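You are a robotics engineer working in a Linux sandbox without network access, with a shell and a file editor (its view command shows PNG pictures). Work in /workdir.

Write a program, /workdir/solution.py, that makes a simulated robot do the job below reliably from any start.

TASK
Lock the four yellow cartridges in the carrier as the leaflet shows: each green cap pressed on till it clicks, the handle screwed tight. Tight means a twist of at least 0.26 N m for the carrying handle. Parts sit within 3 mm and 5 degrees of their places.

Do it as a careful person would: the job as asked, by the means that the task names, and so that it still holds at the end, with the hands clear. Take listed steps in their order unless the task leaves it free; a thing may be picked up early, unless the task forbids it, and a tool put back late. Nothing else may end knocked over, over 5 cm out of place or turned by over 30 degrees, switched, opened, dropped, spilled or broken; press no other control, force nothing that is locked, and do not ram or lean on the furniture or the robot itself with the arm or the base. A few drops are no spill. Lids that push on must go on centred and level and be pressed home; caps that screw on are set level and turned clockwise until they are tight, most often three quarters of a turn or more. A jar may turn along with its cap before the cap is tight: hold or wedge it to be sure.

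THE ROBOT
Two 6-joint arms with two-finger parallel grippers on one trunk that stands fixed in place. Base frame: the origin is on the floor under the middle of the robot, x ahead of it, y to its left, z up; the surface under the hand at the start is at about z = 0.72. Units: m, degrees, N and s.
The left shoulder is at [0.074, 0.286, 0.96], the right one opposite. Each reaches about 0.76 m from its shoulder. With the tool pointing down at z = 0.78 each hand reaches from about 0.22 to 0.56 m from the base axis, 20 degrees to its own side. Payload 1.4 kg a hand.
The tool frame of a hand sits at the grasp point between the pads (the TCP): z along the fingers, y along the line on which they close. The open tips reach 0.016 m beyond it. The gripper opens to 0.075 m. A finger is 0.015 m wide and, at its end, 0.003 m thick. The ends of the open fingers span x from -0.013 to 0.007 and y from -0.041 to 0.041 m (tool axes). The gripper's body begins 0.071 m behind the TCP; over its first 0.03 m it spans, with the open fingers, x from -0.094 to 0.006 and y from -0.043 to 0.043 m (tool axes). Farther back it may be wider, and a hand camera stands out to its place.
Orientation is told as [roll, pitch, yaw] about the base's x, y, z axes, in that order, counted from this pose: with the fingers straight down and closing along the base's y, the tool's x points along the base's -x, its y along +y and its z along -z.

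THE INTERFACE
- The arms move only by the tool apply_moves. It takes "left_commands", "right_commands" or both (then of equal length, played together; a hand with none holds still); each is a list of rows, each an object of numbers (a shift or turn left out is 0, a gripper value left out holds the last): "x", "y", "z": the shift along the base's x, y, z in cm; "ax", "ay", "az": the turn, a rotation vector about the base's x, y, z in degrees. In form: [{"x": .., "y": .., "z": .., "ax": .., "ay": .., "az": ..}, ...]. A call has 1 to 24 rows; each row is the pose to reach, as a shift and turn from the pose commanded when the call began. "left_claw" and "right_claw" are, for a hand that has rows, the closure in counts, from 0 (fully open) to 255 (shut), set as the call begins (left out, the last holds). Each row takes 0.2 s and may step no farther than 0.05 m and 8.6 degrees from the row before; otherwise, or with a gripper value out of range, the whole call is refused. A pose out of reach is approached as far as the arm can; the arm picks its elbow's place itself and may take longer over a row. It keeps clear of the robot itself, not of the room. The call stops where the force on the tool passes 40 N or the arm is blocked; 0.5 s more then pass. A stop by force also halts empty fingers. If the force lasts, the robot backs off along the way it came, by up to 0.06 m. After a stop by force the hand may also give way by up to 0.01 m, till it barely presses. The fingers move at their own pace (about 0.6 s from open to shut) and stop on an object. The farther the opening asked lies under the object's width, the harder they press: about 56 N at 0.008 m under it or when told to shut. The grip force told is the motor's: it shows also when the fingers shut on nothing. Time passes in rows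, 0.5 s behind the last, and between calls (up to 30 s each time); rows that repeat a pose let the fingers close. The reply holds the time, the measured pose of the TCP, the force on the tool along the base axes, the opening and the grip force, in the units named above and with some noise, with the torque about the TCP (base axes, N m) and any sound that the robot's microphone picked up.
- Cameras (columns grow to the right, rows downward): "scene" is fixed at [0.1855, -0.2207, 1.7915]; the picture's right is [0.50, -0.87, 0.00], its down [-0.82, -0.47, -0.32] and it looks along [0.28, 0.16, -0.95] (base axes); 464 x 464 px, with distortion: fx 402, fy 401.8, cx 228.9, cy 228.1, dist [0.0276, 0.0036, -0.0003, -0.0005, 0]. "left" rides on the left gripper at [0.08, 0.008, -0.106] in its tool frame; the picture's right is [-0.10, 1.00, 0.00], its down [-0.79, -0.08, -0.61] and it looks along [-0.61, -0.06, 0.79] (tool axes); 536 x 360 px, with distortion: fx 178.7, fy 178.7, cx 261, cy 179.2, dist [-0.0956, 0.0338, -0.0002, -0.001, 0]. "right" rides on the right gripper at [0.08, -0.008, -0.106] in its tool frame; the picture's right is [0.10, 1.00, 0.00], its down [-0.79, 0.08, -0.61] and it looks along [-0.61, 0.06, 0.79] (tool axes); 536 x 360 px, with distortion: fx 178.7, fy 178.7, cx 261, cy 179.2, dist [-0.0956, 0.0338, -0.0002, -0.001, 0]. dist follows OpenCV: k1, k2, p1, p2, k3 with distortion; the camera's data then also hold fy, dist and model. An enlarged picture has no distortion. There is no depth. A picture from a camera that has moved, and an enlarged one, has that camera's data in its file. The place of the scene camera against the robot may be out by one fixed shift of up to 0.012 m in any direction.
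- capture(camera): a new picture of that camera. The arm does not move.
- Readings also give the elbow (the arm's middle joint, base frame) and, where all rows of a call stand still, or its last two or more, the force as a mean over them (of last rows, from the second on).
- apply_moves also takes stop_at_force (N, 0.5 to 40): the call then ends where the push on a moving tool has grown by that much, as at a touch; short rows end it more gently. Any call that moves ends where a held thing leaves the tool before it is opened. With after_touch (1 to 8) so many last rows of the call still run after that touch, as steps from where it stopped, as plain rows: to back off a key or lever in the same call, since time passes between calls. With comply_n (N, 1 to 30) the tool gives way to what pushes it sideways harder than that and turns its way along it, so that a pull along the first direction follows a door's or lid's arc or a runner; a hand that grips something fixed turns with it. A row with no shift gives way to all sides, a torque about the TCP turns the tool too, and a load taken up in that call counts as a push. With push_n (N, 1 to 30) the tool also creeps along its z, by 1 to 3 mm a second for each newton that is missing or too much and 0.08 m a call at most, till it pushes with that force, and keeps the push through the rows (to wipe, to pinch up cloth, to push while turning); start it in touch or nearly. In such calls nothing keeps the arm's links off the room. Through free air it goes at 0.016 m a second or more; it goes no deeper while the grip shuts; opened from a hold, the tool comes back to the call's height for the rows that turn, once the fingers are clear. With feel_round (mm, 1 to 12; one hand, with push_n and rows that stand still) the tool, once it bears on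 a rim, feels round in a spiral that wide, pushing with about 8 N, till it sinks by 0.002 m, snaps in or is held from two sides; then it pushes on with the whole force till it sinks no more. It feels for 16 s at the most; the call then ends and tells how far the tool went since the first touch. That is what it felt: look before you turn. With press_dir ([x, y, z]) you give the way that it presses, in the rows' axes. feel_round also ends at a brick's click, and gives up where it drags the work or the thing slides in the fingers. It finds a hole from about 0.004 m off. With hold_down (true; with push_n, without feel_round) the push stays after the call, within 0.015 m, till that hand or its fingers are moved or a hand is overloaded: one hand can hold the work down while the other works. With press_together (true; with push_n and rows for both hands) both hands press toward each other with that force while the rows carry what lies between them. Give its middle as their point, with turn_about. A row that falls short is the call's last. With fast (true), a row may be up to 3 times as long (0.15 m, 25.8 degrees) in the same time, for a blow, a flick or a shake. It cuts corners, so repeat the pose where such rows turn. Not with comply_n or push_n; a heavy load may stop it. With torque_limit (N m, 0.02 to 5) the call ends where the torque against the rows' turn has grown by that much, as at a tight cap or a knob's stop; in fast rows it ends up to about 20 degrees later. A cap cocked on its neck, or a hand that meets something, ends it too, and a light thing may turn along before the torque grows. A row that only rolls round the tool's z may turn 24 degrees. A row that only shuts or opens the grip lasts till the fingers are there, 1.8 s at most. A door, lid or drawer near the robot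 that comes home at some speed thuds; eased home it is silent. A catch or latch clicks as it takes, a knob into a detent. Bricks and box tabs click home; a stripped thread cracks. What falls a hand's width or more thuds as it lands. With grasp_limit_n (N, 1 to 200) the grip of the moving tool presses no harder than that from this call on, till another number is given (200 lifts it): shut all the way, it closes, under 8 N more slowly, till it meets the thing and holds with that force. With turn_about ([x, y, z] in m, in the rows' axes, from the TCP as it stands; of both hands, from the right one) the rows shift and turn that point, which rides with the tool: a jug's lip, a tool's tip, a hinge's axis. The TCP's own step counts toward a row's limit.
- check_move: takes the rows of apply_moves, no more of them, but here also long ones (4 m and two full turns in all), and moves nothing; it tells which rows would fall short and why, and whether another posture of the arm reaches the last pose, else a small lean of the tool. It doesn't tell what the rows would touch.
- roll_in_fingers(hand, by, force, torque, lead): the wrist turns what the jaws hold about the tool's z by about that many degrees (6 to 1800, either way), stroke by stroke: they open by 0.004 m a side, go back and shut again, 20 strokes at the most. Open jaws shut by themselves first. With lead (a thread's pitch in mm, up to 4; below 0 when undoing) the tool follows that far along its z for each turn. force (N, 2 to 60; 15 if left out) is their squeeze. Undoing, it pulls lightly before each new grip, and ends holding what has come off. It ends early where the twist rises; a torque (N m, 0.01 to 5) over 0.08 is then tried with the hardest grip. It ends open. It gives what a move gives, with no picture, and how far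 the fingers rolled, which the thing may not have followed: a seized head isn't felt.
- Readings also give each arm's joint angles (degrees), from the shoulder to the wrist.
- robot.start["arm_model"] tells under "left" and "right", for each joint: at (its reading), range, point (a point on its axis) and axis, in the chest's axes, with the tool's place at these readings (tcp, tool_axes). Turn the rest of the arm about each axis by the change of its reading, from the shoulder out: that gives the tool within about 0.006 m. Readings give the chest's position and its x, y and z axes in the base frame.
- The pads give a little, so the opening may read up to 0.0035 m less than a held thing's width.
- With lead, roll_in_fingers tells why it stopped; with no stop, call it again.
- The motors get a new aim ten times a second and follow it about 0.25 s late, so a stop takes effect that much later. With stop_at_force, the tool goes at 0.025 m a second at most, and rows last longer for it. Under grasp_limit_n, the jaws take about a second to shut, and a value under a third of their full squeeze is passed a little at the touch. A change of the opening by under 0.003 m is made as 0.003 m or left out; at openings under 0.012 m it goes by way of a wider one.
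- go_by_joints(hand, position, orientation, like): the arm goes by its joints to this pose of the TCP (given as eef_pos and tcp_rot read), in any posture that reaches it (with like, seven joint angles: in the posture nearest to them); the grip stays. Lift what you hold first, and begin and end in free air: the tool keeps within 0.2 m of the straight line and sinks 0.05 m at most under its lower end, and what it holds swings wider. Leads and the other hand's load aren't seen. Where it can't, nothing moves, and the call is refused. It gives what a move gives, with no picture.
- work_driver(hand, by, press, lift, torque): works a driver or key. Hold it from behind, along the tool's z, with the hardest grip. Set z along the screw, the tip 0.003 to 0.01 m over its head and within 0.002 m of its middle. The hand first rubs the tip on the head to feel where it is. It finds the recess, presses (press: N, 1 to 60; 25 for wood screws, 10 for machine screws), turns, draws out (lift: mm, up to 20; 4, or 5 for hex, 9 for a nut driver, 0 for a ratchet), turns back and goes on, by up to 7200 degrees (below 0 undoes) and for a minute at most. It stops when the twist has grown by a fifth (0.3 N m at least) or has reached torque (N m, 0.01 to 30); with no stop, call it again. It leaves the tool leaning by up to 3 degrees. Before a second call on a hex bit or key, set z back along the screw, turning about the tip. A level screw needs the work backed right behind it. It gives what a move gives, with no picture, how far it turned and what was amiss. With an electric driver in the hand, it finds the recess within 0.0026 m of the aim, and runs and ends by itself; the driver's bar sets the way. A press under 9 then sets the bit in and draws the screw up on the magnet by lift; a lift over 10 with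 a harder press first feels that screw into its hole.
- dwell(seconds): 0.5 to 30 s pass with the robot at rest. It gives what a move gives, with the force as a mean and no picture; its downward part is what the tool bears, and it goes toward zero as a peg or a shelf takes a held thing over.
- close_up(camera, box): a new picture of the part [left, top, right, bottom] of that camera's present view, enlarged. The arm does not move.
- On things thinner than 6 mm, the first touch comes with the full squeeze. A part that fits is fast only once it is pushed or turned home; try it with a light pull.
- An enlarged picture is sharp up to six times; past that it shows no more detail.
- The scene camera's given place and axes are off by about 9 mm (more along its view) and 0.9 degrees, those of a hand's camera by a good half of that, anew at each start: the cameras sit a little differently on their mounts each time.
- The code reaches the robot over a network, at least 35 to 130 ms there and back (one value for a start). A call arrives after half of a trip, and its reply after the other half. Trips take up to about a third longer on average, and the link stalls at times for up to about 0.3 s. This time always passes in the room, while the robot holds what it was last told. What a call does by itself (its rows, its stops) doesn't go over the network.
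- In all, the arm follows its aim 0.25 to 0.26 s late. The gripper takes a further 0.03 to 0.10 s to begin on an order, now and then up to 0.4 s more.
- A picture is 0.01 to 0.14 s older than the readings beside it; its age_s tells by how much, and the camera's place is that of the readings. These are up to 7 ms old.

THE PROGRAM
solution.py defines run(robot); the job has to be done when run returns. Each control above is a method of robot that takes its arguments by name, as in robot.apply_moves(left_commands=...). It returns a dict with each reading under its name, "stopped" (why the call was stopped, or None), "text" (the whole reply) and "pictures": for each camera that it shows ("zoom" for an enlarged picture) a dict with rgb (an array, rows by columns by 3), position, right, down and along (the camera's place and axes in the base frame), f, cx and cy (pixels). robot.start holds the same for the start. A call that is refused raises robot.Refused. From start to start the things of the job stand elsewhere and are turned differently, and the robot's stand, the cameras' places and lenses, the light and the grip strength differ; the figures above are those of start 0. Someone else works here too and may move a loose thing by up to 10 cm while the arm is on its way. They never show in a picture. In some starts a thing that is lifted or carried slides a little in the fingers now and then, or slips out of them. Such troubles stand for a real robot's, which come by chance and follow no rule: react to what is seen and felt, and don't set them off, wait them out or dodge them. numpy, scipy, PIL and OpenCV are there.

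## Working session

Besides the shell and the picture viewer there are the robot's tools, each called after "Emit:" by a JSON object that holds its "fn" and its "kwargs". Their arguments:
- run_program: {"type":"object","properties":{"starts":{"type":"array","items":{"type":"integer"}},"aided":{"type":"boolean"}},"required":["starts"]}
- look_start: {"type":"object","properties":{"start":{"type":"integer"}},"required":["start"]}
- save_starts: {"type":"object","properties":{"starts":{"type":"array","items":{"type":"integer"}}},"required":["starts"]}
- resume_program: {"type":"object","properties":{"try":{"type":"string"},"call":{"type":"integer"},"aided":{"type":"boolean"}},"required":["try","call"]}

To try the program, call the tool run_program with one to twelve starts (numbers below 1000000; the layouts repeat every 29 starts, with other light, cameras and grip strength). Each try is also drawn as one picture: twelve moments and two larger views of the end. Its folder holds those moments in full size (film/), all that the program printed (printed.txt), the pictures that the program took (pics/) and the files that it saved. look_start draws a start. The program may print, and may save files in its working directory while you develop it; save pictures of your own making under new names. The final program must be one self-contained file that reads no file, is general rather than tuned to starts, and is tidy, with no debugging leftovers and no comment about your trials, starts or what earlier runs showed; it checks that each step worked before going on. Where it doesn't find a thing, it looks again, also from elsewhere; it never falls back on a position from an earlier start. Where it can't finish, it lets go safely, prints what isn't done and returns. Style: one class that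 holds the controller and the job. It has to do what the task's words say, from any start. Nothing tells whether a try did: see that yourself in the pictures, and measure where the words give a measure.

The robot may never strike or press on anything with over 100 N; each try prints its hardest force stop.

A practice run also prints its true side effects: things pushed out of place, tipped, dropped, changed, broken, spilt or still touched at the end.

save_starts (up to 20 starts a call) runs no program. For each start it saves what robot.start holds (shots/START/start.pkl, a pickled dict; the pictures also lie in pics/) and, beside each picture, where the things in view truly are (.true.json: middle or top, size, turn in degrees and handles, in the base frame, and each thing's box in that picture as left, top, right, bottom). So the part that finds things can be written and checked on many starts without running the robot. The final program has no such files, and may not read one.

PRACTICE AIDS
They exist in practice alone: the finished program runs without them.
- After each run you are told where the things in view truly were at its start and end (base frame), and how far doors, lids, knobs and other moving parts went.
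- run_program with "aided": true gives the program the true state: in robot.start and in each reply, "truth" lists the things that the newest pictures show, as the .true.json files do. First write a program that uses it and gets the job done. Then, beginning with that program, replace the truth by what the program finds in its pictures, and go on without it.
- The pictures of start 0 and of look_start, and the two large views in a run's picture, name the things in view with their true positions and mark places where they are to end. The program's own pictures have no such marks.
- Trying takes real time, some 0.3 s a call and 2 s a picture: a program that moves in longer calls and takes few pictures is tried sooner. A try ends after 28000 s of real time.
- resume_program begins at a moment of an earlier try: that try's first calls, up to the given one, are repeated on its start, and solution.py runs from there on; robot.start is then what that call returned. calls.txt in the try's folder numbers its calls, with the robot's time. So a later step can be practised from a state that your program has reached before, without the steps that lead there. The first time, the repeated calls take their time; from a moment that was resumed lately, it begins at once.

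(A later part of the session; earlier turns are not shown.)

```bash
cd /workdir/my; cat src/50_find* src/60_move*
```

```text
    # ------------------------------------------------------------ finding things

    def inside_board(self, places):
        """How far places (x, y) lie within the rim of the board."""
        if self.board is None:
            return np.ones(np.shape(places)[:-1])
        return (BOARD_HALF - np.abs((places - self.board[:2, 3]) @ self.board[:2, :2])).min(-1)

    def floor(self, places):
        return np.where(self.inside_board(places) > 0, BOARD_TOP, TABLE_TOP)

    def at_rim(self, thing):
        return thing.on is None and abs(self.inside_board(self.middle(thing)[:2])) < 0.025

    def footing(self, thing):
        """Least gap between a thing and the table or board, and how it changes with the unknowns."""
        skin = apply(inv(self.board) @ thing.pose @ twist(np.vstack([np.zeros(6), 1e-5 * np.eye(6)])), thing.kind.skin)
        gaps = np.min([block_distance(box, apply(inv(box.at), skin)) for box in SURROUNDINGS[:2]], (0, 2))
        slopes = np.zeros(len(self.covariance))
        slopes[thing.slots] = (gaps[1:] - gaps[0]) / 1e-5
        return gaps[0], slopes

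    def uncovered(self, view, things):
        """Mask of the pixels in which neither the robot nor one of these things shows."""
        camera = self.camera(view)[0]
        mask = np.ones(view.image.shape[:2], np.uint8)
        shapes = [corners for corners, _ in self.robot_in(view, camera)]
        shapes += [apply(inv(camera) @ self.pose(thing), block_skin(box)) for thing in things for box in thing.kind.blocks]
        for corners in shapes:
            corners = corners[corners[:, 2] > 0.25 * norm(corners, axis=1)]
            if len(corners) > 2:
                cv2.fillConvexPoly(mask, cv2.convexHull(project(view, corners).astype(np.int32)), 0)
        return cv2.erode(mask, np.ones((3, 3))).astype(np.float32)

    def overhead(self, views, masks, colour, height):
        """Map of the table: how well the views agree on a colour at a height over it."""
        points = np.dstack([TABLE_CELLS, self.floor(TABLE_CELLS) + height])
        total, weight = 0, 0.4
        for view, mask in zip(views, masks):
            camera = self.camera(view)[0]
            pixels = project(view, apply(inv(camera), points))
            seen = sample(mask, pixels, cv2.BORDER_CONSTANT) * ramp(norm(points - camera[:3, 3], axis=2), 0.95, 0.55)
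            total, weight = total + seen * sample(np.ascontiguousarray(view.like[..., colour]), pixels), weight + seen
        return (total / weight).astype(np.float32)

    def guesses(self, kind, rest, views, known=()):
        """Places where a part may rest in this way, likeliest first: each a score and the poses that fit there."""
        masks = [self.uncovered(view, known) for view in views]
        if kind is CARTRIDGE:  # its steel top may hide all of its yellow
            masks = [mask * (1 - 0.8 * view.like[..., STEEL]) for mask, view in zip(masks, views)]
        height = apply(rest, kind.middle)[0, 2]
        levels = {0: 1} if height < 0.06 else {-0.13: -0.3, -0.07: 0.4, 0: 0.4, 0.06: 0.4, 0.13: -0.3}
        evidence = sum(weight * self.overhead(views, masks, kind.colour, height + h) for h, weight in levels.items())
        poses, filters = zip(*footprints(kind, rest))
        scores = np.array([cv2.filter2D(evidence, -1, kernel, borderType=cv2.BORDER_CONSTANT) for kernel in filters])
        if self.board is not None:  # neither beyond the table nor in the leaflet's pictures
            x, y = np.moveaxis((TABLE_CELLS - self.board[:2, 3]) @ self.board[:2, :2], -1, 0)
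            scores *= (np.abs(y) < 0.52) & (x > -0.25) & (x < np.where(y > 0.01, 0.35, 0.21))
        for _ in range(6):
            best = np.unravel_index(scores.argmax(), scores.shape)
            if scores[best] < 0.2:
                break
            near = norm(TABLE_CELLS - TABLE_CELLS[best[1:]], axis=2) < np.ptp(kind.skin, axis=0).min() / 2 + 0.01
            places, rivals, chosen = TABLE_CELLS[near], scores[:, near], []
            for i in np.argsort(-rivals.max(1)):
                if rivals[i].max() > 0.8 * scores[best] and all(pose[:3, 2] @ poses[i][:3, 2] < 0.5 for pose in chosen):
                    place = places[rivals[i].argmax()]
                    chosen.append(shift(*place, self.floor(place)) @ poses[i])
            yield scores[best], chosen[:3]
            scores[:, near] = 0

    def rest(self, thing, pose, spread):
        """Believe that a thing rests at about this pose. At the board's rim its height and tilt are open."""
        thing.on, thing.pose = None, pose
        tilt = 0.15 if stands(pose) else 15 if self.at_rim(thing) else 2 if thing.kind in SMALL else 0.5
        height = 10 if self.at_rim(thing) or thing.kind is YOKE else 0.4
        self.believe(thing, None, pose, (tilt, tilt, 6), (spread, spread, height))

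    def snapshot(self):
        return (self.covariance.copy(), [arm.errors.copy() for arm in self.arms],
                [(thing, thing.on, thing.pose, thing.match, thing.shown) for thing in self.things])

    def restore(self, snapshot):
        self.covariance = snapshot[0].copy()
        for arm, errors in zip(self.arms, snapshot[1]):
            arm.errors = errors.copy()
        for thing, *state in snapshot[2]:
            thing.on, thing.pose, thing.match, thing.shown = state

    def by_showing(self, thing, views):
        """The views that show a thing, those that show most of it first."""
        shown = [sum(len(seen.edges.points) for seen in self.sightings(view, [thing])) for view in views]
        return [views[i] for i in np.argsort(shown)[::-1] if shown[i]]

    def painted(self, thing, view):
        """The share of a thing's patch in a view that has its paints, and the area of that patch in pixels."""
        camera = self.camera(view)[0]
        pose = inv(camera) @ self.pose(thing)
        skin = apply(pose, thing.kind.skin)
        skin = skin[:, :2] / np.maximum(skin[:, 2:], 0.03)
        low, high = skin.min(0) - 0.01, skin.max(0) + 0.01
        rays = np.c_[np.array(list(product(*np.linspace(low, high, 70).T))), np.ones(4900)]
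        depth, paint = cast([(pose, thing.kind)], rays)
        others = [(inv(camera) @ self.pose(other), other.kind) for other in self.things if other is not thing]
        pixels = project(view, rays)[None]
        like = np.choose(paint, [sample(np.ascontiguousarray(view.like[..., i]), pixels)[0] for i in range(6)])
        like = np.maximum(like, 0.5 * (paint == STEEL))  # steel may mirror any colour
        seen = sample(self.uncovered(view, []), pixels, cv2.BORDER_CONSTANT)[0] * (depth < cast(others, rays)[0])
        return (like @ seen + 0.5) / (seen.sum() + 1), seen.sum() * np.prod((high - low) * view.focal) / 4900

    def likeliest(self, thing, view):
        """Of all the ways in which a small thing can rest near its place, those whose outlines suit a view best."""
        kind, place, to_camera = thing.kind, self.middle(thing)[:2], inv(self.camera(view)[0])
        like = cv2.GaussianBlur(view.like[..., kind.colour], (0, 0), 1)
        clear = self.uncovered(view, [other for other in self.things if other is not thing])
        steps, ranked = shift(*np.array(list(product(np.arange(-12, 13) * 2 * MM, repeat=2))).T), []
        rests = [(self.floor(place), rest) for rest in kind.rests]
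        for height, rest in rests + [(TABLE_TOP, rest) for rest in PROPS if kind is HANDLE and self.at_rim(thing)]:
            trials = []
            for pose in shift(*place, height) @ turnings(kind, rest, 2):
                edges = visible_edges(view, to_camera @ pose, kind, [(to_camera @ pose, kind)], [])
                if (outer := ~edges.inner).any():
                    pixels = project(view, apply(to_camera @ steps @ pose, edges.points[outer]))
                    band = edges.normals[outer] * max(2, 2 * MM * view.focal[0] / norm((to_camera @ pose)[:3, 3]))
                    contrast = sample(like, pixels - band) - sample(like, pixels + band)
                    scores = (sample(clear, pixels, cv2.BORDER_CONSTANT) * (contrast - 0.2)).sum(1)
                    trials.append((scores.max(), steps[scores.argmax()] @ pose))
            ranked += [pose for _, pose in sorted(trials, key=lambda trial: -trial[0])[:2]]
        return ranked

    def best_fit(self, thing, poses, views, spread):
        """Fit a resting thing from each of some rival poses. Gives the best fit: its match and the beliefs after it."""
        before, trials = self.snapshot(), []
        for pose in poses:
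            self.rest(thing, pose, spread)
            matches = []
            for view in self.by_showing(thing, views)[:4]:
                self.absorb(view, [thing])
                matches += [thing.match] if thing.match is not None else []
            fill = sum((share - 0.4) * area for share, area in (self.painted(thing, view) for view in views))
            match = sum(matches) / (len(matches) + (0.4 if thing.kind in SMALL else 0.1))
            trials.append(Record(match=match * (fill > 0), fill=fill, after=self.snapshot()))
            self.restore(before)
        self.note("rivals", thing, poses, trials)
        least = max(FAIR_MATCH, 0.75 * max(trial.match for trial in trials))
        return max(trials, key=lambda trial: (trial.match > least, trial.fill))

    def find(self, thing, views, spread=8):
        """Search the views for a lost thing, among what isn't one of the known things."""
        known, fits = list(self.things), []
        self.things.append(thing)
        for _, poses in chain.from_iterable(self.guesses(thing.kind, rest, views, known) for rest in thing.kind.rests):
            if thing.kind is HANDLE:
                self.rest(thing, poses[0], spread)
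                poses += [pose for view in self.by_showing(thing, views)[:1] for pose in self.likeliest(thing, view)]
            fits.append(self.best_fit(thing, poses, views, spread))
            if fits[-1].match > (0.6 if thing.kind is HANDLE else FAIR_MATCH):  # shadows can look much like the handle
                break
        best = max(fits, key=lambda fit: fit.match, default=None)
        if best and best.match > FAIR_MATCH:
            self.restore(best.after)
            self.lost.remove(thing)
        else:
            self.things.remove(thing)
        return thing in self.things

    def find_all(self, views):
        failed = set()
        for thing in list(self.lost):
            if thing.kind.name not in failed and not self.find(thing, views):
                failed.add(thing.kind.name)

    def find_carrier(self, views):
        """Find the carrier in the single view that shows it best, as the arms are not yet known well."""
        best = [max([score for score, _ in self.guesses(CARRIER, EYE, [view])], default=0) for view in views]
        for i in np.argsort(best)[::-1]:
            if self.find(self.carrier, [views[i]], 25):
                for view in self.by_showing(self.carrier, views[:i] + views[i + 1:]):
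                    self.absorb(view, [self.carrier])
                return True
        return False

    def lose(self, thing):
        """Give up a thing's pose, and keep clear of where it may be now."""
        if thing in self.lost:
            return
        height = np.ptp(thing.kind.skin[:, 2]) / MM
        thing.zone = [drum(100 + np.abs(thing.kind.skin[:, :2]).max() / MM, 0, height,
                           shift(*self.middle(thing)[:2], BOARD_TOP))]
        thing.on = thing.seat = thing.match = None
        thing.told, thing.votes = False, 0
        self.things.remove(thing)
        self.lost.append(thing)

    def refit(self, views):
        """Go through the views once more with all known things, giving less weight to the first fits."""
        self.covariance[:60, :60] += np.diag(np.tile(0.2 * ERROR_SPREAD, 2) ** 2)
        for thing in self.things:
            self.doubt(thing, (0, 0, 1), (3, 3, 0))
        for view in views:
            self.fade_wander(view.arm, 1)
            self.absorb(view, self.things)

    def note(self, *what):
        pass

    # ------------------------------------------------------------ keeping clear

    def obstacles(self, skip=()):
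        blocks = self.body + self.furniture + [box for thing in self.lost for box in thing.zone]
        for thing in self.things:
            if thing not in skip and thing.on not in self.arms:
                pose = self.pose(thing)
                blocks += [Record(half=box.half, corner=box.corner, at=pose @ box.at) for box in thing.kind.blocks]
        return blocks

    def clearance(self, arm, joints, blocks, opening=None, laden=False, other=None):
        """Least gap to the blocks, the other arm and the arm itself for each row of joint angles."""
        points, radii = self.balls(arm, joints, opening)
        beside, beside_radii = self.balls(self.other(arm), other)
        own = np.full(len(joints), np.inf)
        if laden and arm.held:
            skin = apply(self.true_links(arm, joints)[:, 6] @ arm.held.pose, arm.held.kind.skin)
            points, radii = np.concatenate([points, skin], 1), np.r_[radii, np.zeros(skin.shape[1])]
        few = np.flatnonzero((radii > 0.02) | (np.arange(len(radii)) % 4 == 0))
        gaps = cdist(points[:, few].reshape(-1, 3), beside[::2]) - beside_radii[::2]
        own = np.minimum(own, (gaps.min(1).reshape(len(joints), -1) - radii[few]).min(1) - 0.03)
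        hand = few[few >= 12]
        gaps = norm(points[:, hand, None] - points[:, None, :4], axis=3).min(2) - radii[hand] - radii[0]
        least = np.minimum(np.minimum(own, gaps.min(1)), 0.06)
        x, y, z = (np.ascontiguousarray(points[..., i]) for i in range(3))
        for box in blocks:
            low, high = (box.at[:3, 3] + way * (np.abs(box.at[:3, :3]) @ box.half + 0.09) for way in (-1, 1))
            row, ball = np.nonzero((z < high[2]) & (x > low[0]) & (x < high[0]) & (y > low[1]) & (y < high[1]))
            if len(row):
                np.minimum.at(least, row, block_distance(box, apply(inv(box.at), points[row, ball])) - radii[ball])
        return least

    def trunk_gap(self, arm, joints, opening, push=0):
        """How much nearer to its trunk the robot would let a hand come; it goes by the pose that is commanded."""
        balls = np.vstack([balls for _, balls in arm_lumps(arm.side, opening)[3:]])
        joints = joints + weight_torques(joints, [(6, 0 * UP, push / 9.81)]) / JOINT_STIFFNESS
        points = apply(self.commands(arm, joints), balls[:, :3])
        return (block_distance(self.body[0], apply(inv(self.body[0].at), points)) - balls[:, 3]).min(-1) - 5 * MM

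    def room(self, arm, joints):
        return joint_room(joints - arm.errors[OFFSETS])

    def route(self, arm, goal, margin):
        """Corners in joint space of a way to the goal that keeps a margin, except near its ends. None if none is found.

        Two random trees grow from the ends, in turn by shifts of the tool and toward poses between the ends.
        """
        blocks, ends = self.obstacles(), np.array([self.true_joints(arm), goal])
        end_gaps, least_room = self.clearance(arm, ends, blocks, laden=True), min(0, self.room(arm, ends).min())

        def rays(starts, targets, longest=np.inf):
            """How far, as a share, each straight way is free."""
            lengths = norm((targets - starts) * JOINT_LEVERS, axis=1) + 1e-9
            count = int(min(lengths.max(), longest) / 0.014) + 2
            shares = np.minimum(1, longest / lengths)[:, None] * np.arange(count + 1) / count
            joints = (starts[:, None] + shares[:, 1:, None] * (targets - starts)[:, None]).reshape(-1, 6)
            away = norm((joints[:, None] - ends) * JOINT_LEVERS, axis=2)
            wanted = np.minimum((end_gaps - 2 * MM + 3 * margin * away).min(1), margin)
            fine = (self.clearance(arm, joints, blocks, laden=True) > wanted) & (self.room(arm, joints) > least_room - DEG)
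            return shares[np.arange(len(starts)), fine.reshape(len(starts), -1).cumprod(1).sum(1)]

        def shortened(way):
            corners = [0]
            while corners[-1] < len(way) - 1:
                here = corners[-1]
                later = np.arange(len(way) - 1, here, -1)
                corners.append(later[((rays(way[[here] * len(later)], way[later]) == 1) | (later == here + 1)).argmax()])
            return way[corners]

        nodes, parents, trees, tried = ends, [None, None], np.array([0, 1]), set()
        for _ in range(25):
            ours, theirs = np.flatnonzero(trees == 0), np.flatnonzero(trees == 1)
            spans = cdist(nodes[ours] * JOINT_LEVERS, nodes[theirs] * JOINT_LEVERS)
            spans[[i in tried for i in ours]] += 0.3
            spans[:, [j in tried for j in theirs]] += 0.3
            pairs = np.unravel_index(np.argsort(spans, None)[:40:10], spans.shape)
            pairs = np.c_[ours[pairs[0]], theirs[pairs[1]]]
            tried.update(pairs.ravel())
            for way in pairs[rays(*nodes[pairs.T]) == 1].tolist():
                while parents[way[0]] is not None:
                    way.insert(0, parents[way[0]])
                while parents[way[-1]] is not None:
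                    way.append(parents[way[-1]])
                return shortened(nodes[way])
            for tree, members in enumerate((ours, theirs)):
                stops = between(*self.true_links(arm, ends)[:, 6], self.random.uniform(0, 1, 12))
                stops = turn(Z, self.random.normal(0, 0.4, 12)) @ twist(self.random.normal(0, 0.15, (12, 6))) @ stops
                stops[:, :3, 3] = self.random.uniform([0.2, -0.35, 0.85], [0.6, 0.35, 1.25], (12, 3))
                targets = self.solve(arm, stops)
                starts = members[cdist(targets * JOINT_LEVERS, nodes[members] * JOINT_LEVERS).argmin(1)]
                movers = np.r_[starts, starts[:4]]
                shifts = frame(self.random.normal([0, 0, 0.05], 0.05, (len(movers), 3)))
                targets = np.vstack([targets, self.solve(arm, shifts @ self.true_links(arm, nodes[movers])[:, 6])])
                starts = np.r_[starts, movers]
                steps = rays(nodes[starts], targets, 0.12)[:, None] * (targets - nodes[starts])
                grown = norm(steps * JOINT_LEVERS, axis=1) > 0.02
                nodes = np.vstack([nodes, (nodes[starts] + steps)[grown]])
                parents += list(starts[grown])
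                trees = np.r_[trees, np.full(grown.sum(), tree)]
        return None

    # ------------------------------------------------------------ moving

    def loaded(self, arm, joints):
        """Joint angles to command so that the soft joints, under their load, come to these readings."""
        return joints - weight_torques(joints, [arm.load]) / JOINT_STIFFNESS

    def command(self, arm, joints):
        joints = np.clip(self.loaded(arm, joints) + arm.lag, JOINT_LOW - JOINT_RESERVE, JOINT_HIGH + JOINT_RESERVE)
        return arm.shoulder @ link_poses(joints)[..., 6, :, :]

    def bear(self, arm, force, place=None):
        """From the next move on, carry a weight at a place in the tool frame; below zero, press down there."""
        arm.load = (6, arm.load[1] if place is None else place, force / 9.81)

    def commands(self, arm, joints):
        """Poses to command for true joint angles."""
        sag = arm.errors[SOFTNESS] * weight_torques(joints, LINK_MASSES + [arm.load])
        return self.command(arm, joints - arm.errors[OFFSETS] - sag)

    def send(self, arm, joints, **options):
        return self.play(arm, self.commands(arm, joints), **options)

    def play(self, arm, commands, touching=False, step=0.048, **options):
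        """Move through commanded poses. A hand that touches something may be stopped; gives the reason."""
        poses, before = [], arm.aim
        for pose in commands:
            way = untwist(inv(before) @ pose)
            parts = int(max(norm(way[:3]) / (8.2 * DEG), norm(way[3:]) / step)) + 1
            poses += list(between(before, pose, np.arange(1, parts + 1) / parts))
            before = pose
        for poses in np.array_split(np.array(poses), (len(poses) + 23) // 24):
            shifts = (poses[:, :3, 3] - arm.aim[:3, 3]) * 100
            turns = untwist(poses @ inv(arm.aim))[:, :3] / DEG
            rows = [dict(zip(("x", "y", "z", "ax", "ay", "az"), row)) for row in np.c_[shifts, turns].tolist()]
            self.read(self.robot.apply_moves(**{arm.name + "_commands": rows}, **options))
            stopped, barred = self.reply["stopped"], re.search(BARRED, self.reply["text"])
            if barred and not stopped:
                stopped, last = "kept off the robot's own body", poses[int(barred[1]) - 1]
                arm.aim = between(last, arm.aim, min(1, float(barred[2]) / (norm((last - arm.aim)[:3, 3]) + 1e-6)))
            else:
                arm.aim = arm.reading if stopped else poses[-1]
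            self.check_hold(arm)
            if stopped and not touching:
                raise RuntimeError(f"the {arm.name} arm was {stopped}")
            if stopped:
                return stopped
        if not touching:
            arm.lag = (joints_for(inv(arm.shoulder) @ arm.aim) - self.loaded(arm, arm.joints)).clip(-MOST_LAG, MOST_LAG)
        return None

    def check_hold(self, arm):
        if arm.held and arm.opening < 0.5 * arm.width:
            thing, arm.held = arm.held, None
            self.lose(thing)
            self.bear(arm, 0)
            raise RuntimeError(f"the {thing.kind.name} slipped out of the fingers")

    def fingers(self, arm, opening):
        closure = round(255 * (1 - np.clip(opening / FULL_OPENING, 0, 1)))
        self.read(self.robot.apply_moves(**{arm.name + "_commands": [{"x": 0.0}], arm.name + "_claw": closure}))

    def glide(self, arm, goal, step=0.015, **options):
        """Go straight to a true pose of the tool."""
        start = self.tool(arm)
        way = untwist(inv(start) @ goal)
        rows = int(max(norm(way[3:]), 0.25 * norm(way[:3])) / step) + 1
        return self.send(arm, self.solve(arm, between(start, goal, np.arange(1, rows + 1) / rows)), step=1.5 * step, **options)

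    def settle(self, arm, goal, way=UP, within=0.7 * MM, tries=4):
        """Work the tool against the joints' friction onto the line through a pose along a way."""
        for _ in range(tries):
            miss = goal[:3, 3] - self.tool(arm)[:3, 3]
            if norm(np.cross(miss, way)) < within and abs(miss @ way) < 3 * within:
                break
            self.glide(arm, between(self.tool(arm), goal, 0.8))

    def travel(self, arm, goal):
        """Go to true joint angles on a free way, more slowly where it is narrow. False if there is none."""
        for margin in (0.022, 0.016, 0.01):
            corners = self.route(arm, goal, margin)
            if corners is not None:
                break
        else:
            return False
        line = np.vstack([np.linspace(a, b, int(norm((b - a) * JOINT_LEVERS) / 0.008) + 2)[1:]
                          for a, b in zip(corners, corners[1:])])
        line = np.vstack([corners[0], line])
        tools = self.true_links(arm, line)[:, 6]
        steps = untwist(inv(tools[:-1]) @ tools[1:])
        lengths = np.maximum(norm(steps[:, 3:], axis=1), 0.33 * norm(steps[:, :3], axis=1))
        from_end = np.minimum(np.cumsum(lengths), np.cumsum(lengths[::-1])[::-1])
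        gaps = self.clearance(arm, line[1:], self.obstacles(), laden=True)
        pace = np.clip(np.minimum(0.008 + 0.8 * gaps, 0.012 + 0.7 * from_end), 0.008, 0.035 if arm.held else 0.045)
        clock = np.r_[0, np.cumsum(lengths / pace)]
        ticks = np.linspace(0, clock[-1], int(clock[-1]) + 2)[1:]
        self.send(arm, np.column_stack([np.interp(ticks, clock, angles) for angles in line.T]))
        self.rebase(arm)
        return True

    def rebase(self, arm):
        """Reckon further commands from where a free arm has come to rest."""
        arm.lag = 0
        arm.aim = self.command(arm, arm.joints)

    def reach(self, arm, tool):
        return self.room(arm, self.solve(arm, tool)) > -3 * DEG and self.travel(arm, self.solve(arm, tool))

    def park(self, arm):
        return np.abs(arm.joints - PARKED).max() < 4 * DEG or self.travel(arm, self.true_joints(arm) - arm.joints + PARKED)
```

```bash
cd /workdir/my; cat src/70_hands*
```

```text
    # ------------------------------------------------------------ looking again

    def matched(self, thing):
        """Share of the outlines of a thing and of what rides on it that matched last; NaN if too little showed."""
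        shown = [other for other in self.things if thing in (other, other.on) and other.match is not None]
        total = sum(other.shown for other in shown)
        return sum(other.shown * other.match for other in shown) / total if total > 12 else np.nan

    def reconsider(self, thing, views, trials, pivot=None):
        """Fit a thing, with what rides on it, anew in trials, each a start and its doubts. Only a much better fit is kept."""
        before = best = self.snapshot()
        match, small = self.matched(thing), thing.kind in SMALL
        if match < (FAIR_MATCH if small else 0.8):
            wanted, paint = max(match + 0.17, 0.55), self.painted(thing, views[0])[0] + (0.02 if small else -0.01)
            for thing.pose, turns, shifts in trials:
                self.doubt(thing, turns, shifts, pivot)
                for view in views:
                    self.absorb(view, [other for other in self.things if thing in (other, other.on)])
                if self.matched(thing) > wanted and self.painted(thing, views[0])[0] > paint:
                    best, wanted = self.snapshot(), self.matched(thing) + 0.08
                self.restore(before)
                if wanted > 0.9:
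                    break
            self.restore(best)
            self.note("reconsider", thing, match)

    def gone(self, thing, view):
        return self.matched(thing) < 0.25 and self.painted(thing, view)[0] < 0.3

    def review(self, view):
        """Learn from a view. What it doesn't show at its place is sought in it anew, first nearby."""
        self.doubt(self.carrier, (0, 0, 0.2), (0.4, 0.4, 0))
        self.absorb(view, self.things)
        large = [thing for thing in self.things if thing.on is None and thing.kind not in SMALL]
        for thing in [thing for thing in large if self.matched(thing) < 0.4]:
            self.reconsider(thing, [view], [(thing.pose, (0, 0, 8), (15, 15, 0))])
            if thing is not self.carrier and self.gone(thing, view):
                self.note("gone", thing)
                self.lose(thing)
        self.find_all([view])

    def enlarge(self, arm, things):
        """Learn from an enlarged view of some things. Gives it in a list, which is empty if they show large already."""
        things = [thing for thing in things if thing in self.things]
        if not things:
            return []
        to_camera = inv(self.tool(arm) @ arm.view.mount @ twist(arm.errors[MOUNT]))
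        points = np.vstack([apply(to_camera @ self.pose(thing), thing.kind.skin) for thing in things])
        size = np.array(arm.view.image.shape[1::-1])
        pixels = project(arm.view, points).clip(0, size)
        share = max(*(np.ptp(pixels, axis=0) + 24) / size, 0.275 * MM * arm.view.focal[0] / points[:, 2].mean(), 1 / 6)
        if share > 0.8:
            return []
        corner = np.clip((pixels.min(0) + pixels.max(0) - share * size) / 2, 0, (1 - share) * size)
        view, earlier = self.picture(arm, [*corner, *(corner + share * size)]), [thing.match for thing in self.things]
        self.absorb(view, self.things)
        for thing, match in zip(self.things, earlier):
            thing.match = match if thing.match is None else thing.match
        return [view]

    def ringed(self, view, pose, clear):
        """How clearly (-1 to 1) a cartridge at this pose before the camera shows the rings round its valve."""
        points, light = apply(pose, VALVE), np.log(view.image.sum(2) + 30)
        pixels, fine = project(view, points)[None], MM * view.focal[0] / norm(points[0])
        detail = np.abs(cv2.GaussianBlur(light, (0, 0), 0.3 * fine) - cv2.GaussianBlur(light, (0, 0), 2.5 * fine))
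        seen = sample(clear, pixels, cv2.BORDER_CONSTANT)[0] * (cast([(pose, CARTRIDGE)], points)[0] > 0.99)
        return np.mean(seen * (2 * ramp(sample(detail, pixels)[0], 0.03, 0.1) - 1))

    def hollow(self, view, pose, clear):
        """How clearly (-1 to 1) a cap at this pose before the camera shows a dark mouth within a light rim."""
        pixels = project(view, apply(pose, MOUTH))
        colours = sample(view.image, pixels)
        green, light = likeness(colours)[5:, :, GREEN] > 0.5, np.log(colours[..., 1] + 15)
        seen = green.any(0) * sample(clear, pixels, cv2.BORDER_CONSTANT).min(0)
        facing = ramp(pose[:3, 2] @ pose[:3, 3] / norm(pose[:3, 3]), 0.2, 0.4)
        return facing * np.mean(seen * (2 * ramp((light[5:] * green).max(0) - light[:5].mean(0), 0.15, 0.4) - 1))

    def weigh_ends(self, thing, view):
        """Vote on which way round a cartridge or a cap is, as their outlines hardly tell."""
        clear = self.uncovered(view, [other for other in self.things if other is not thing])
        clear, to_camera = cv2.erode(clear, np.ones((15, 15))), inv(self.camera(view)[0])
        middle, marked = frame(self.middle(thing)), self.hollow if thing.kind is CAP else self.ringed
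        flipped = middle @ turn(Z if lies(thing.pose) else X, np.pi) @ inv(middle) @ thing.pose
        thing.votes += marked(view, to_camera @ thing.pose, clear) - marked(view, to_camera @ flipped, clear)
        self.note("ends", thing, view, thing.votes)
        if thing.votes < 0:
            thing.votes = -thing.votes
            self.rest(thing, flipped, 3)

    def examine(self, thing, views):
        """Judge from close views if a loose thing is still there, and if it rests as it seemed to from afar."""
        self.reconsider(thing, views, [(thing.pose, (0, 0, 8), (12, 12, 0))])
        if self.gone(thing, views[0]):
            self.lose(thing)
            return
        if thing.kind in SMALL and self.matched(thing) < 0.7:
            before = thing.pose
            best = self.best_fit(thing, [before, *self.likeliest(thing, views[0])], views, 4)
            if best.match > FAIR_MATCH:
                self.restore(best.after)
            thing.votes *= before[:3, 2] @ thing.pose[:3, 2] > 0.7
        if thing.kind is CAP or thing.kind is CARTRIDGE and lies(thing.pose):
            self.weigh_ends(thing, views[-1])

    def look(self, arm, *things):
        """Look with a hand camera, and once more enlarged at the given things."""
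        view = self.picture(arm)
        self.review(view)
        views = [view] + self.enlarge(arm, things)
        self.note("look", arm, things, views)
        return views

    # ------------------------------------------------------------ choosing grasps

    def effort(self, arm, tools, thing, width, rise=EYE, push=0):
        """Cost of coming to, pushing at, rising from and leaving each of these tool poses; infinite if it can't be done."""
        back = thing.kind.approach
        stages = np.stack([tools, rise @ tools, tools @ shift(z=-0.4 * back), tools @ shift(z=-back)], -3)
        joints = self.solve(arm, stages)
        room = self.room(arm, joints).min(-1)
        cost, near = np.full(room.shape, np.inf), room > -(1 + self.daring) * DEG
        if near.any():
            gaps = self.clearance(arm, joints[near].reshape(-1, 6), self.obstacles([thing]), opening_for(width), other=PARKED)
            gap = (gaps.reshape(-1, 4) - np.array([0, 2, 2, 5]) * MM).min(1)
            gap = np.minimum(gap, self.trunk_gap(arm, joints[near][:, ::2], opening_for(width)).min(1))
            strain = ramp(room[near], 20 * DEG, 0) ** 2 + 0.1 * (joints[near][:, 0, 4:] ** 2).sum(1)
            risk = 2 * ramp(gap, 18 * MM, 0) ** 2 + 24 * ramp(gap, 4 * MM, -6 * MM) + 24 * ramp(room[near], 2 * DEG, -4 * DEG)
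            if push:
                risk += 4 * ramp(self.trunk_gap(arm, joints[near][:, 0], width, push), 0, -25 * MM)
            cost[near] = np.where(gap > -(1 + self.daring) * MM, strain + risk, np.inf)
        return cost

    def efforts(self, thing, place):
        """Table over arms, yaws and grasps of what it costs to hold a thing at a place."""
        kind = thing.kind
        tools = place.pose @ YAWS[:, None] @ kind.grasps
        usable = (kind.yaws | (place.period == 1))[:, None] & (tools[..., 2, 2] < 0.2)
        table = np.full((2,) + usable.shape, np.inf)
        for (row, arm), width in product(zip(table, self.arms), set(kind.widths)):
            some = usable & (kind.widths == width)
            row[some] = self.effort(arm, tools[some], thing, width, place.rise, place.push)
        lever = norm((tools[..., :3, 3] - apply(place.pose, kind.middle))[..., :2], axis=-1)
        return table + (kind.mass * lever / 0.01) ** 2

    def resting(self, kind, pose):
        """A place on the board or table. A part may be put there turned by any multiple of the period."""
        return Record(pose=pose, rise=LIFT, push=0, period=kind.period, seat=None)

    def canted(self, kind, seat, aside=(0, 0)):
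        """Move that leans a part in its seat outward, and shifts it outward and sideways."""
        pose = self.carrier.pose @ shift(*seat[:3, 3]) @ turn(Z, np.arctan2(seat[1, 3], seat[0, 3]))
        return pose @ shift(*aside) @ turn(Y, kind.cant) @ inv(pose)

    def seating(self, kind, seat):
        """A place on the carrier."""
        return Record(pose=self.carrier.pose @ seat, rise=shift(z=kind.hover) @ self.canted(kind, seat), push=kind.push,
                      period=kind.period if kind is YOKE else 1, seat=seat)

    def stops(self, thing):
        """Free places on the board where a thing can be put down to be grasped anew."""
        kind = thing.kind
        blocks = [box for box in self.obstacles([thing]) if box.at[2, 3] + box.half[2] > BOARD_TOP + 5 * MM]
        cells = TABLE_CELLS[::5, ::5]
        points = np.dstack([cells, np.full(cells.shape[:2], BOARD_TOP + 0.02)])
        gaps = np.min([block_distance(box, apply(inv(box.at), points)) for box in blocks], 0).astype(np.float32)
        spots = cells[(self.inside_board(cells) > 0.02) & (cells[..., 0] > 0.25)]
        stretch = np.abs(norm(np.abs(spots) - [0.06, 0.3], axis=1) - 0.36)
        stops, rests, now = [], kind.rests, frame([0, 0, 0], self.pose(thing)[:3, :3])
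        if kind is HANDLE and all(abs(lean(now) - lean(rest)) > 10 * DEG for rest in rests):  # propped up; it will settle
            rests = rests + [shift(*-apply(now, kind.middle)[0, :2], -apply(now, kind.skin)[:, 2].min()) @ now]
        for rest in rests:
            for pose in turnings(kind, rest, 3):
                skin = apply(pose, kind.skin)[:, :2]
                gap = sample(gaps, ((spots[:, None] + skin - cells[0, 0]) / (5 * CELL))[..., ::-1]).min(1)
                inside = self.inside_board(spots[:, None] + 0.6 * skin).min(1)
                merit = np.minimum(gap, 0.1) + np.minimum(inside, 0.05) - 0.3 * stretch
                merit[np.minimum(gap, inside) < 0.015] = -np.inf
                for side in (1, -1) * (3 if stands(rest) else 2):
                    best = (merit - (side * spots[:, 1] < 0)).argmax()
                    if merit[best] > -np.inf:
                        stops.append(self.resting(kind, shift(*spots[best], BOARD_TOP) @ pose))
                        merit[norm(spots - spots[best], axis=1) < 0.1] = -np.inf
        return stops

    def plan(self, thing, goals, stops=(), direct=True):
        """The first leg of the cheapest way to bring a thing to one of the goals, perhaps by way of stops."""
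        kind, places = thing.kind, [*goals, *stops]
        costs = np.where(kind.yaws[:, None], kind.costs, np.inf)
        tables = np.array([self.efforts(thing, place) for place in places])
        puts = np.array([np.min([np.roll(table, step, 1) for step in range(0, len(YAWS), place.period)], 0)
                         for table, place in zip(tables, places)])
        left = np.r_[np.zeros(len(goals)), np.full(len(stops), np.inf)][:, None, None, None]
        for _ in range(3 if stops else 0):
            onward = tables[len(goals):] + costs + (puts + left).min(0)
            left[len(goals):] = 3 + onward.min((1, 2, 3), keepdims=True)
        left[:len(goals)] = 0 if direct else np.inf
        takes = self.efforts(thing, self.resting(kind, self.pose(thing))) + costs
        for arm, tool in self.failed:
            unlike = norm((self.pose(thing) @ YAWS[:, None] @ kind.grasps - tool) * [1, 1, 1, 10], axis=(2, 3))
            takes[self.arms.index(arm)] += 1.5 * ramp(unlike, 1.2, 0)
        total = takes + puts + left
        place, arm, yaw, grasp = np.unravel_index(total.argmin(), total.shape)
        return Record(thing=thing, goal=places[place], arm=self.arms[arm], grasp=YAWS[yaw] @ kind.grasps[grasp],
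                      width=kind.widths[grasp], cost=total.min())

    # ------------------------------------------------------------ taking and putting

    def sees(self, thing):
        return (thing.match or 0) > FAIR_MATCH

    def approach(self, arm, thing, grasp, width):
        """Bring the open fingers round a thing, looking at it on the way."""
        kind = thing.kind
        self.park(self.other(arm))
        if abs(arm.opening - opening_for(width)) > 3 * MM:
            self.fingers(arm, opening_for(width))
        if not self.reach(arm, self.pose(thing) @ grasp @ shift(z=-kind.approach)):
            raise RuntimeError(f"no free way to the {kind.name}")
        planned = apply(self.pose(thing), np.outer([0, 1], kind.middle))
        for back in (0.4 * kind.approach, 0):
            if thing.on is None:
                self.doubt(thing, (0, 0, 2), (3, 3, 0))
            views = self.look(arm, thing)
            if thing.on is None and thing in self.things:
                self.examine(thing, views)
                often = sum(norm(tool[:3, 3] - planned[1]) < 0.08 for _, tool in self.failed) > 2
                if back and not often and not self.sees(thing):
                    self.lose(thing)
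            moved = norm(apply(self.pose(thing), np.outer([0, 1], kind.middle)) - planned, axis=1).max()
            if thing in self.lost or moved > 0.012:
                raise RuntimeError(f"the {kind.name} isn't where it was")
            goal = self.pose(thing) @ grasp @ shift(z=-back)
            self.glide(arm, goal, 0.012)
            self.settle(arm, goal, goal[:3, 2], 1.2 * MM)
        self.note("at grasp", arm, thing, goal)
        if norm((self.tool(arm) - goal)[:3, 3]) > 6 * MM:
            self.draw_back(arm, thing, arm.opening)
            raise RuntimeError(f"the hand doesn't get round the {kind.name}")

    def grip(self, arm, thing, grasp, width):
        """Close the fingers on a thing."""
        self.approach(arm, thing, grasp, width)
        off = untwist(inv(self.tool(arm)) @ self.pose(thing) @ grasp) * [0, 1, 0, 1, 0, 1]
        self.fingers(arm, 0)
        if abs(arm.opening + 1.5 * MM - width) > 4 * MM:
            self.draw_back(arm, thing, opening_for(width))
            self.lose(thing)
            raise RuntimeError(f"the fingers missed the {thing.kind.name}")
        arm.held, arm.width, arm.origin = thing, width, self.resting(thing.kind, self.pose(thing))
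        self.believe(thing, arm, twist(off) @ inv(grasp), (0.5, 0.7, 0.5), (0.7, 0.4, 0.7), np.zeros(3))

    def take(self, plan):
        """Grasp a thing and lift it."""
        arm = plan.arm
        self.note("plan", plan)
        self.failed.append((arm, self.pose(plan.thing) @ plan.grasp))  # until the thing is up
        self.grip(arm, plan.thing, plan.grasp, plan.width)
        self.hold_up(arm)
        self.glide(arm, shift(z=0.04) @ self.tool(arm), 0.01)
        self.failed.pop()
        self.inspect(arm)
        if norm((inv(plan.thing.pose) - plan.grasp)[:3, 3]) > 12 * MM:
            self.set_aside(arm, arm.origin)
            raise RuntimeError(f"the {plan.thing.kind.name} slid in the fingers")

    def inspect(self, arm):
        """See how the held thing sits in the fingers. If its outline fits badly, it may have slid or swung."""
        thing, turns, shifts = arm.held, np.array([0.1, 2, 0.1]), np.array([2, 0.1, 2])
        self.doubt(thing, 0.15 * turns, 0.15 * shifts, np.zeros(3))
        views = self.look(arm, thing)
        down = -self.tool(arm)[2, :3] * [1, 0, 1] * thing.kind.middle[2]
        trials = [(thing.pose, scale * turns, scale * shifts) for scale in (1.5, 5, 12)]
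        trials += [(frame(share * down) @ thing.pose, 1.5 * turns, 2 * shifts) for share in (0.15, 0.3, 0.45, 0.6)]
        self.reconsider(thing, views, trials, np.zeros(3))

    def carry(self, arm, goal):
        """Bring the held thing over a goal; gives the turn about the thing's axis that suits the arm there."""
        thing = arm.held
        self.park(self.other(arm))
        turns = turn(Z, np.arange(0, 360, 5 if goal.period == 1 else 10 * goal.period) * DEG)
        costs = self.effort(arm, self.over(arm, goal.pose @ turns), thing, arm.width, goal.rise, goal.push)
        for i in np.argsort(costs)[:3]:
            if np.isfinite(costs[i]) and self.reach(arm, goal.rise @ self.over(arm, goal.pose @ turns[i])):
                self.inspect(arm)
                return turns[i]
        return None

    def over(self, arm, seat, height=0):
        """Pose of the tool that holds its thing at a height over a seat."""
        return shift(z=height) @ seat @ inv(arm.held.pose)

    def height(self, arm, seat):
        return (self.pose(arm.held) - seat)[2, 3]

    def lean_on(self, arm, force):
        """From the next move on, set the held thing's weight down and press it down with a force."""
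        self.bear(arm, -force, arm.held.pose[:3, 3])

    def hold_up(self, arm):
        self.bear(arm, 9.81 * arm.held.kind.mass, apply(arm.held.pose, arm.held.kind.middle)[0])

    def descend(self, arm, seat, depth=-3 * MM):
        """Lower the held thing to a height over a seat, with a light push where it lags. False if it catches."""
        while (before := self.height(arm, seat)) > depth:
            self.hold_up(arm)
            self.glide(arm, self.over(arm, seat, max(before - 7 * MM, -3 * MM)), 0.003, touching=True)
            self.note("sink", arm, seat)
            if self.height(arm, seat) > max(before - 2 * MM, depth):
                self.lean_on(arm, 2.5)
                self.glide(arm, self.over(arm, seat, self.height(arm, seat)), 0.003, touching=True)
                self.note("sunk", arm, seat)
                if self.height(arm, seat) > max(before - 2.5 * MM, depth):
                    return False
        return True

    def lift_off(self, arm, seat):
        """Lift the held thing clear of a seat. False if it sticks there."""
        kind = arm.held.kind
        self.hold_up(arm)
        tool = shift(z=kind.hover - self.height(arm, seat)) @ self.tool(arm)
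        for more in (0, 12 * MM):
            self.glide(arm, shift(z=more) @ tool, 0.005, touching=True)
            if self.height(arm, seat) > kind.entry + 3 * MM:
                self.rebase(arm)
                break
        return self.height(arm, seat) > kind.entry

    def press(self, arm, seat, force):
        """Press the held thing into a seat for a moment. The force is off again before the robot takes itself for blocked."""
        joints, commands = self.solve(arm, self.over(arm, seat)), []
        self.lean_on(arm, 0)
        while force > 5 and self.trunk_gap(arm, joints, arm.opening, force) < -5 * MM:
            force -= 1
        for share in np.interp(np.arange(1, 18), [0, 7, 10, 17], [0, 1, 1, 0]):
            self.lean_on(arm, share * force)
            commands.append(self.commands(arm, joints))
        stopped = self.play(arm, commands, touching=True) or ""
        if "blocked" in stopped:
            self.lean_on(arm, 0.1 * force)  # the robot now aims at the reading of the bent arm, which still presses
            self.rebase(arm)
        elif "body" in stopped:
            self.play(arm, commands[-1:], touching=True, step=0.015)
        self.note("press", arm, seat)

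    def confirm(self, arm, seat, count):
        """Make sure that the held thing has found its way in: a cap must click, a cartridge set upright sink on."""
        if arm.held.kind is CAP:
            self.settle(arm, self.over(arm, seat, MM), tries=7)
            self.note("sunk", arm, seat)
            self.press(arm, seat, min(23 + 3 * count, 36))
            return self.clicked
        if arm.held.kind is CARTRIDGE:
            self.hold_up(arm)
            self.glide(arm, self.over(arm, seat, self.height(arm, seat) - 3 * MM), 0.004, touching=True)
            self.note("sink", arm, seat)
            return self.descend(arm, seat, 17 * MM)
        return True

    def enter(self, arm, spots):
        """Lower the held thing at one spot after the other until it enters. It gives up on what is too high for a seat."""
        kind = arm.held.kind
        self.glide(arm, self.over(arm, spots[0], kind.entry + 6 * MM), 0.004)
        if self.height(arm, spots[0]) < kind.entry + 16 * MM:
            self.settle(arm, self.over(arm, spots[0], kind.entry + 4 * MM))
            for spot in spots:
                if self.descend(arm, spot, kind.entered):
                    return True
                if self.height(arm, spot) > kind.entry + 5 * MM:
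                    break
        return False

    def sink(self, arm, seat):
        """Lower the held thing onto a seat again and again, each time where the way in is likeliest, until it is in."""
        kind, too_high, unfelt, drift = arm.held.kind, 0, np.ones(len(SPOTS)), np.zeros(2)
        for count in range(kind.pecks * kind.rounds):
            prior = np.exp(-(SPOTS ** 2).sum(1) / 2 / ((2 + count / 16) * kind.play) ** 2)
            aside, pose = SPOTS[(prior * unfelt).argmax()], self.carrier.pose @ seat
            spot = shift(*aside - drift) @ pose
            spots = [self.canted(kind, seat, nudge) @ spot for nudge in NUDGES] if kind.cant else [spot]
            if self.enter(arm, spots) and self.confirm(arm, spot, count):
                return
            *miss, height = (self.pose(arm.held) - spots[-1])[:3, 3]
            touched = aside - drift + miss
            self.note("peck", aside, touched, height)
            unfelt *= 1 - 0.9 * np.exp(-((SPOTS - touched) ** 2).sum(1) / 2 / kind.play ** 2)
            drift += 0.4 * (miss - drift)
            if not self.lift_off(arm, pose) and self.height(arm, pose) < kind.entered:
                return
            if height > kind.entry + 5 * MM or (count + 1) % kind.pecks == 0:
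                self.doubt(self.carrier, (0, 0, 1), (2, 2, 0))
                self.inspect(arm)
                unfelt **= 0.7
                too_high += height > kind.entry + 5 * MM
                if too_high > 2:
                    break
        raise RuntimeError(f"the {kind.name} doesn't go into its seat")

    def draw_back(self, arm, thing, opening):
        tool = self.tool(arm)
        self.fingers(arm, opening)
        self.glide(arm, tool @ shift(z=-thing.kind.approach), 0.012)

    def let_go(self, arm):
        """Take the load off the hand, open it, draw back and look at the thing."""
        thing, arm.held = arm.held, None
        self.bear(arm, 0)
        self.glide(arm, self.tool(arm), 0.008, touching=True)
        self.draw_back(arm, thing, arm.width + 0.014)
        return self.look(arm, thing)

    def put_down(self, arm, stop):
        """Set the held thing down on the board. False if the arm can't bring it there."""
        thing, spin = arm.held, self.carry(arm, stop)
        if spin is None:
            return False
        self.glide(arm, self.over(arm, stop.pose @ spin, 7 * MM), 0.006)
        self.descend(arm, stop.pose @ spin)
        self.rest(thing, stop.pose @ spin, 3)
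        thing.told = True
        views = self.let_go(arm)
        if thing in self.things:
            self.examine(thing, views)
        if not self.sees(thing):
            self.lose(thing)
        return True
```

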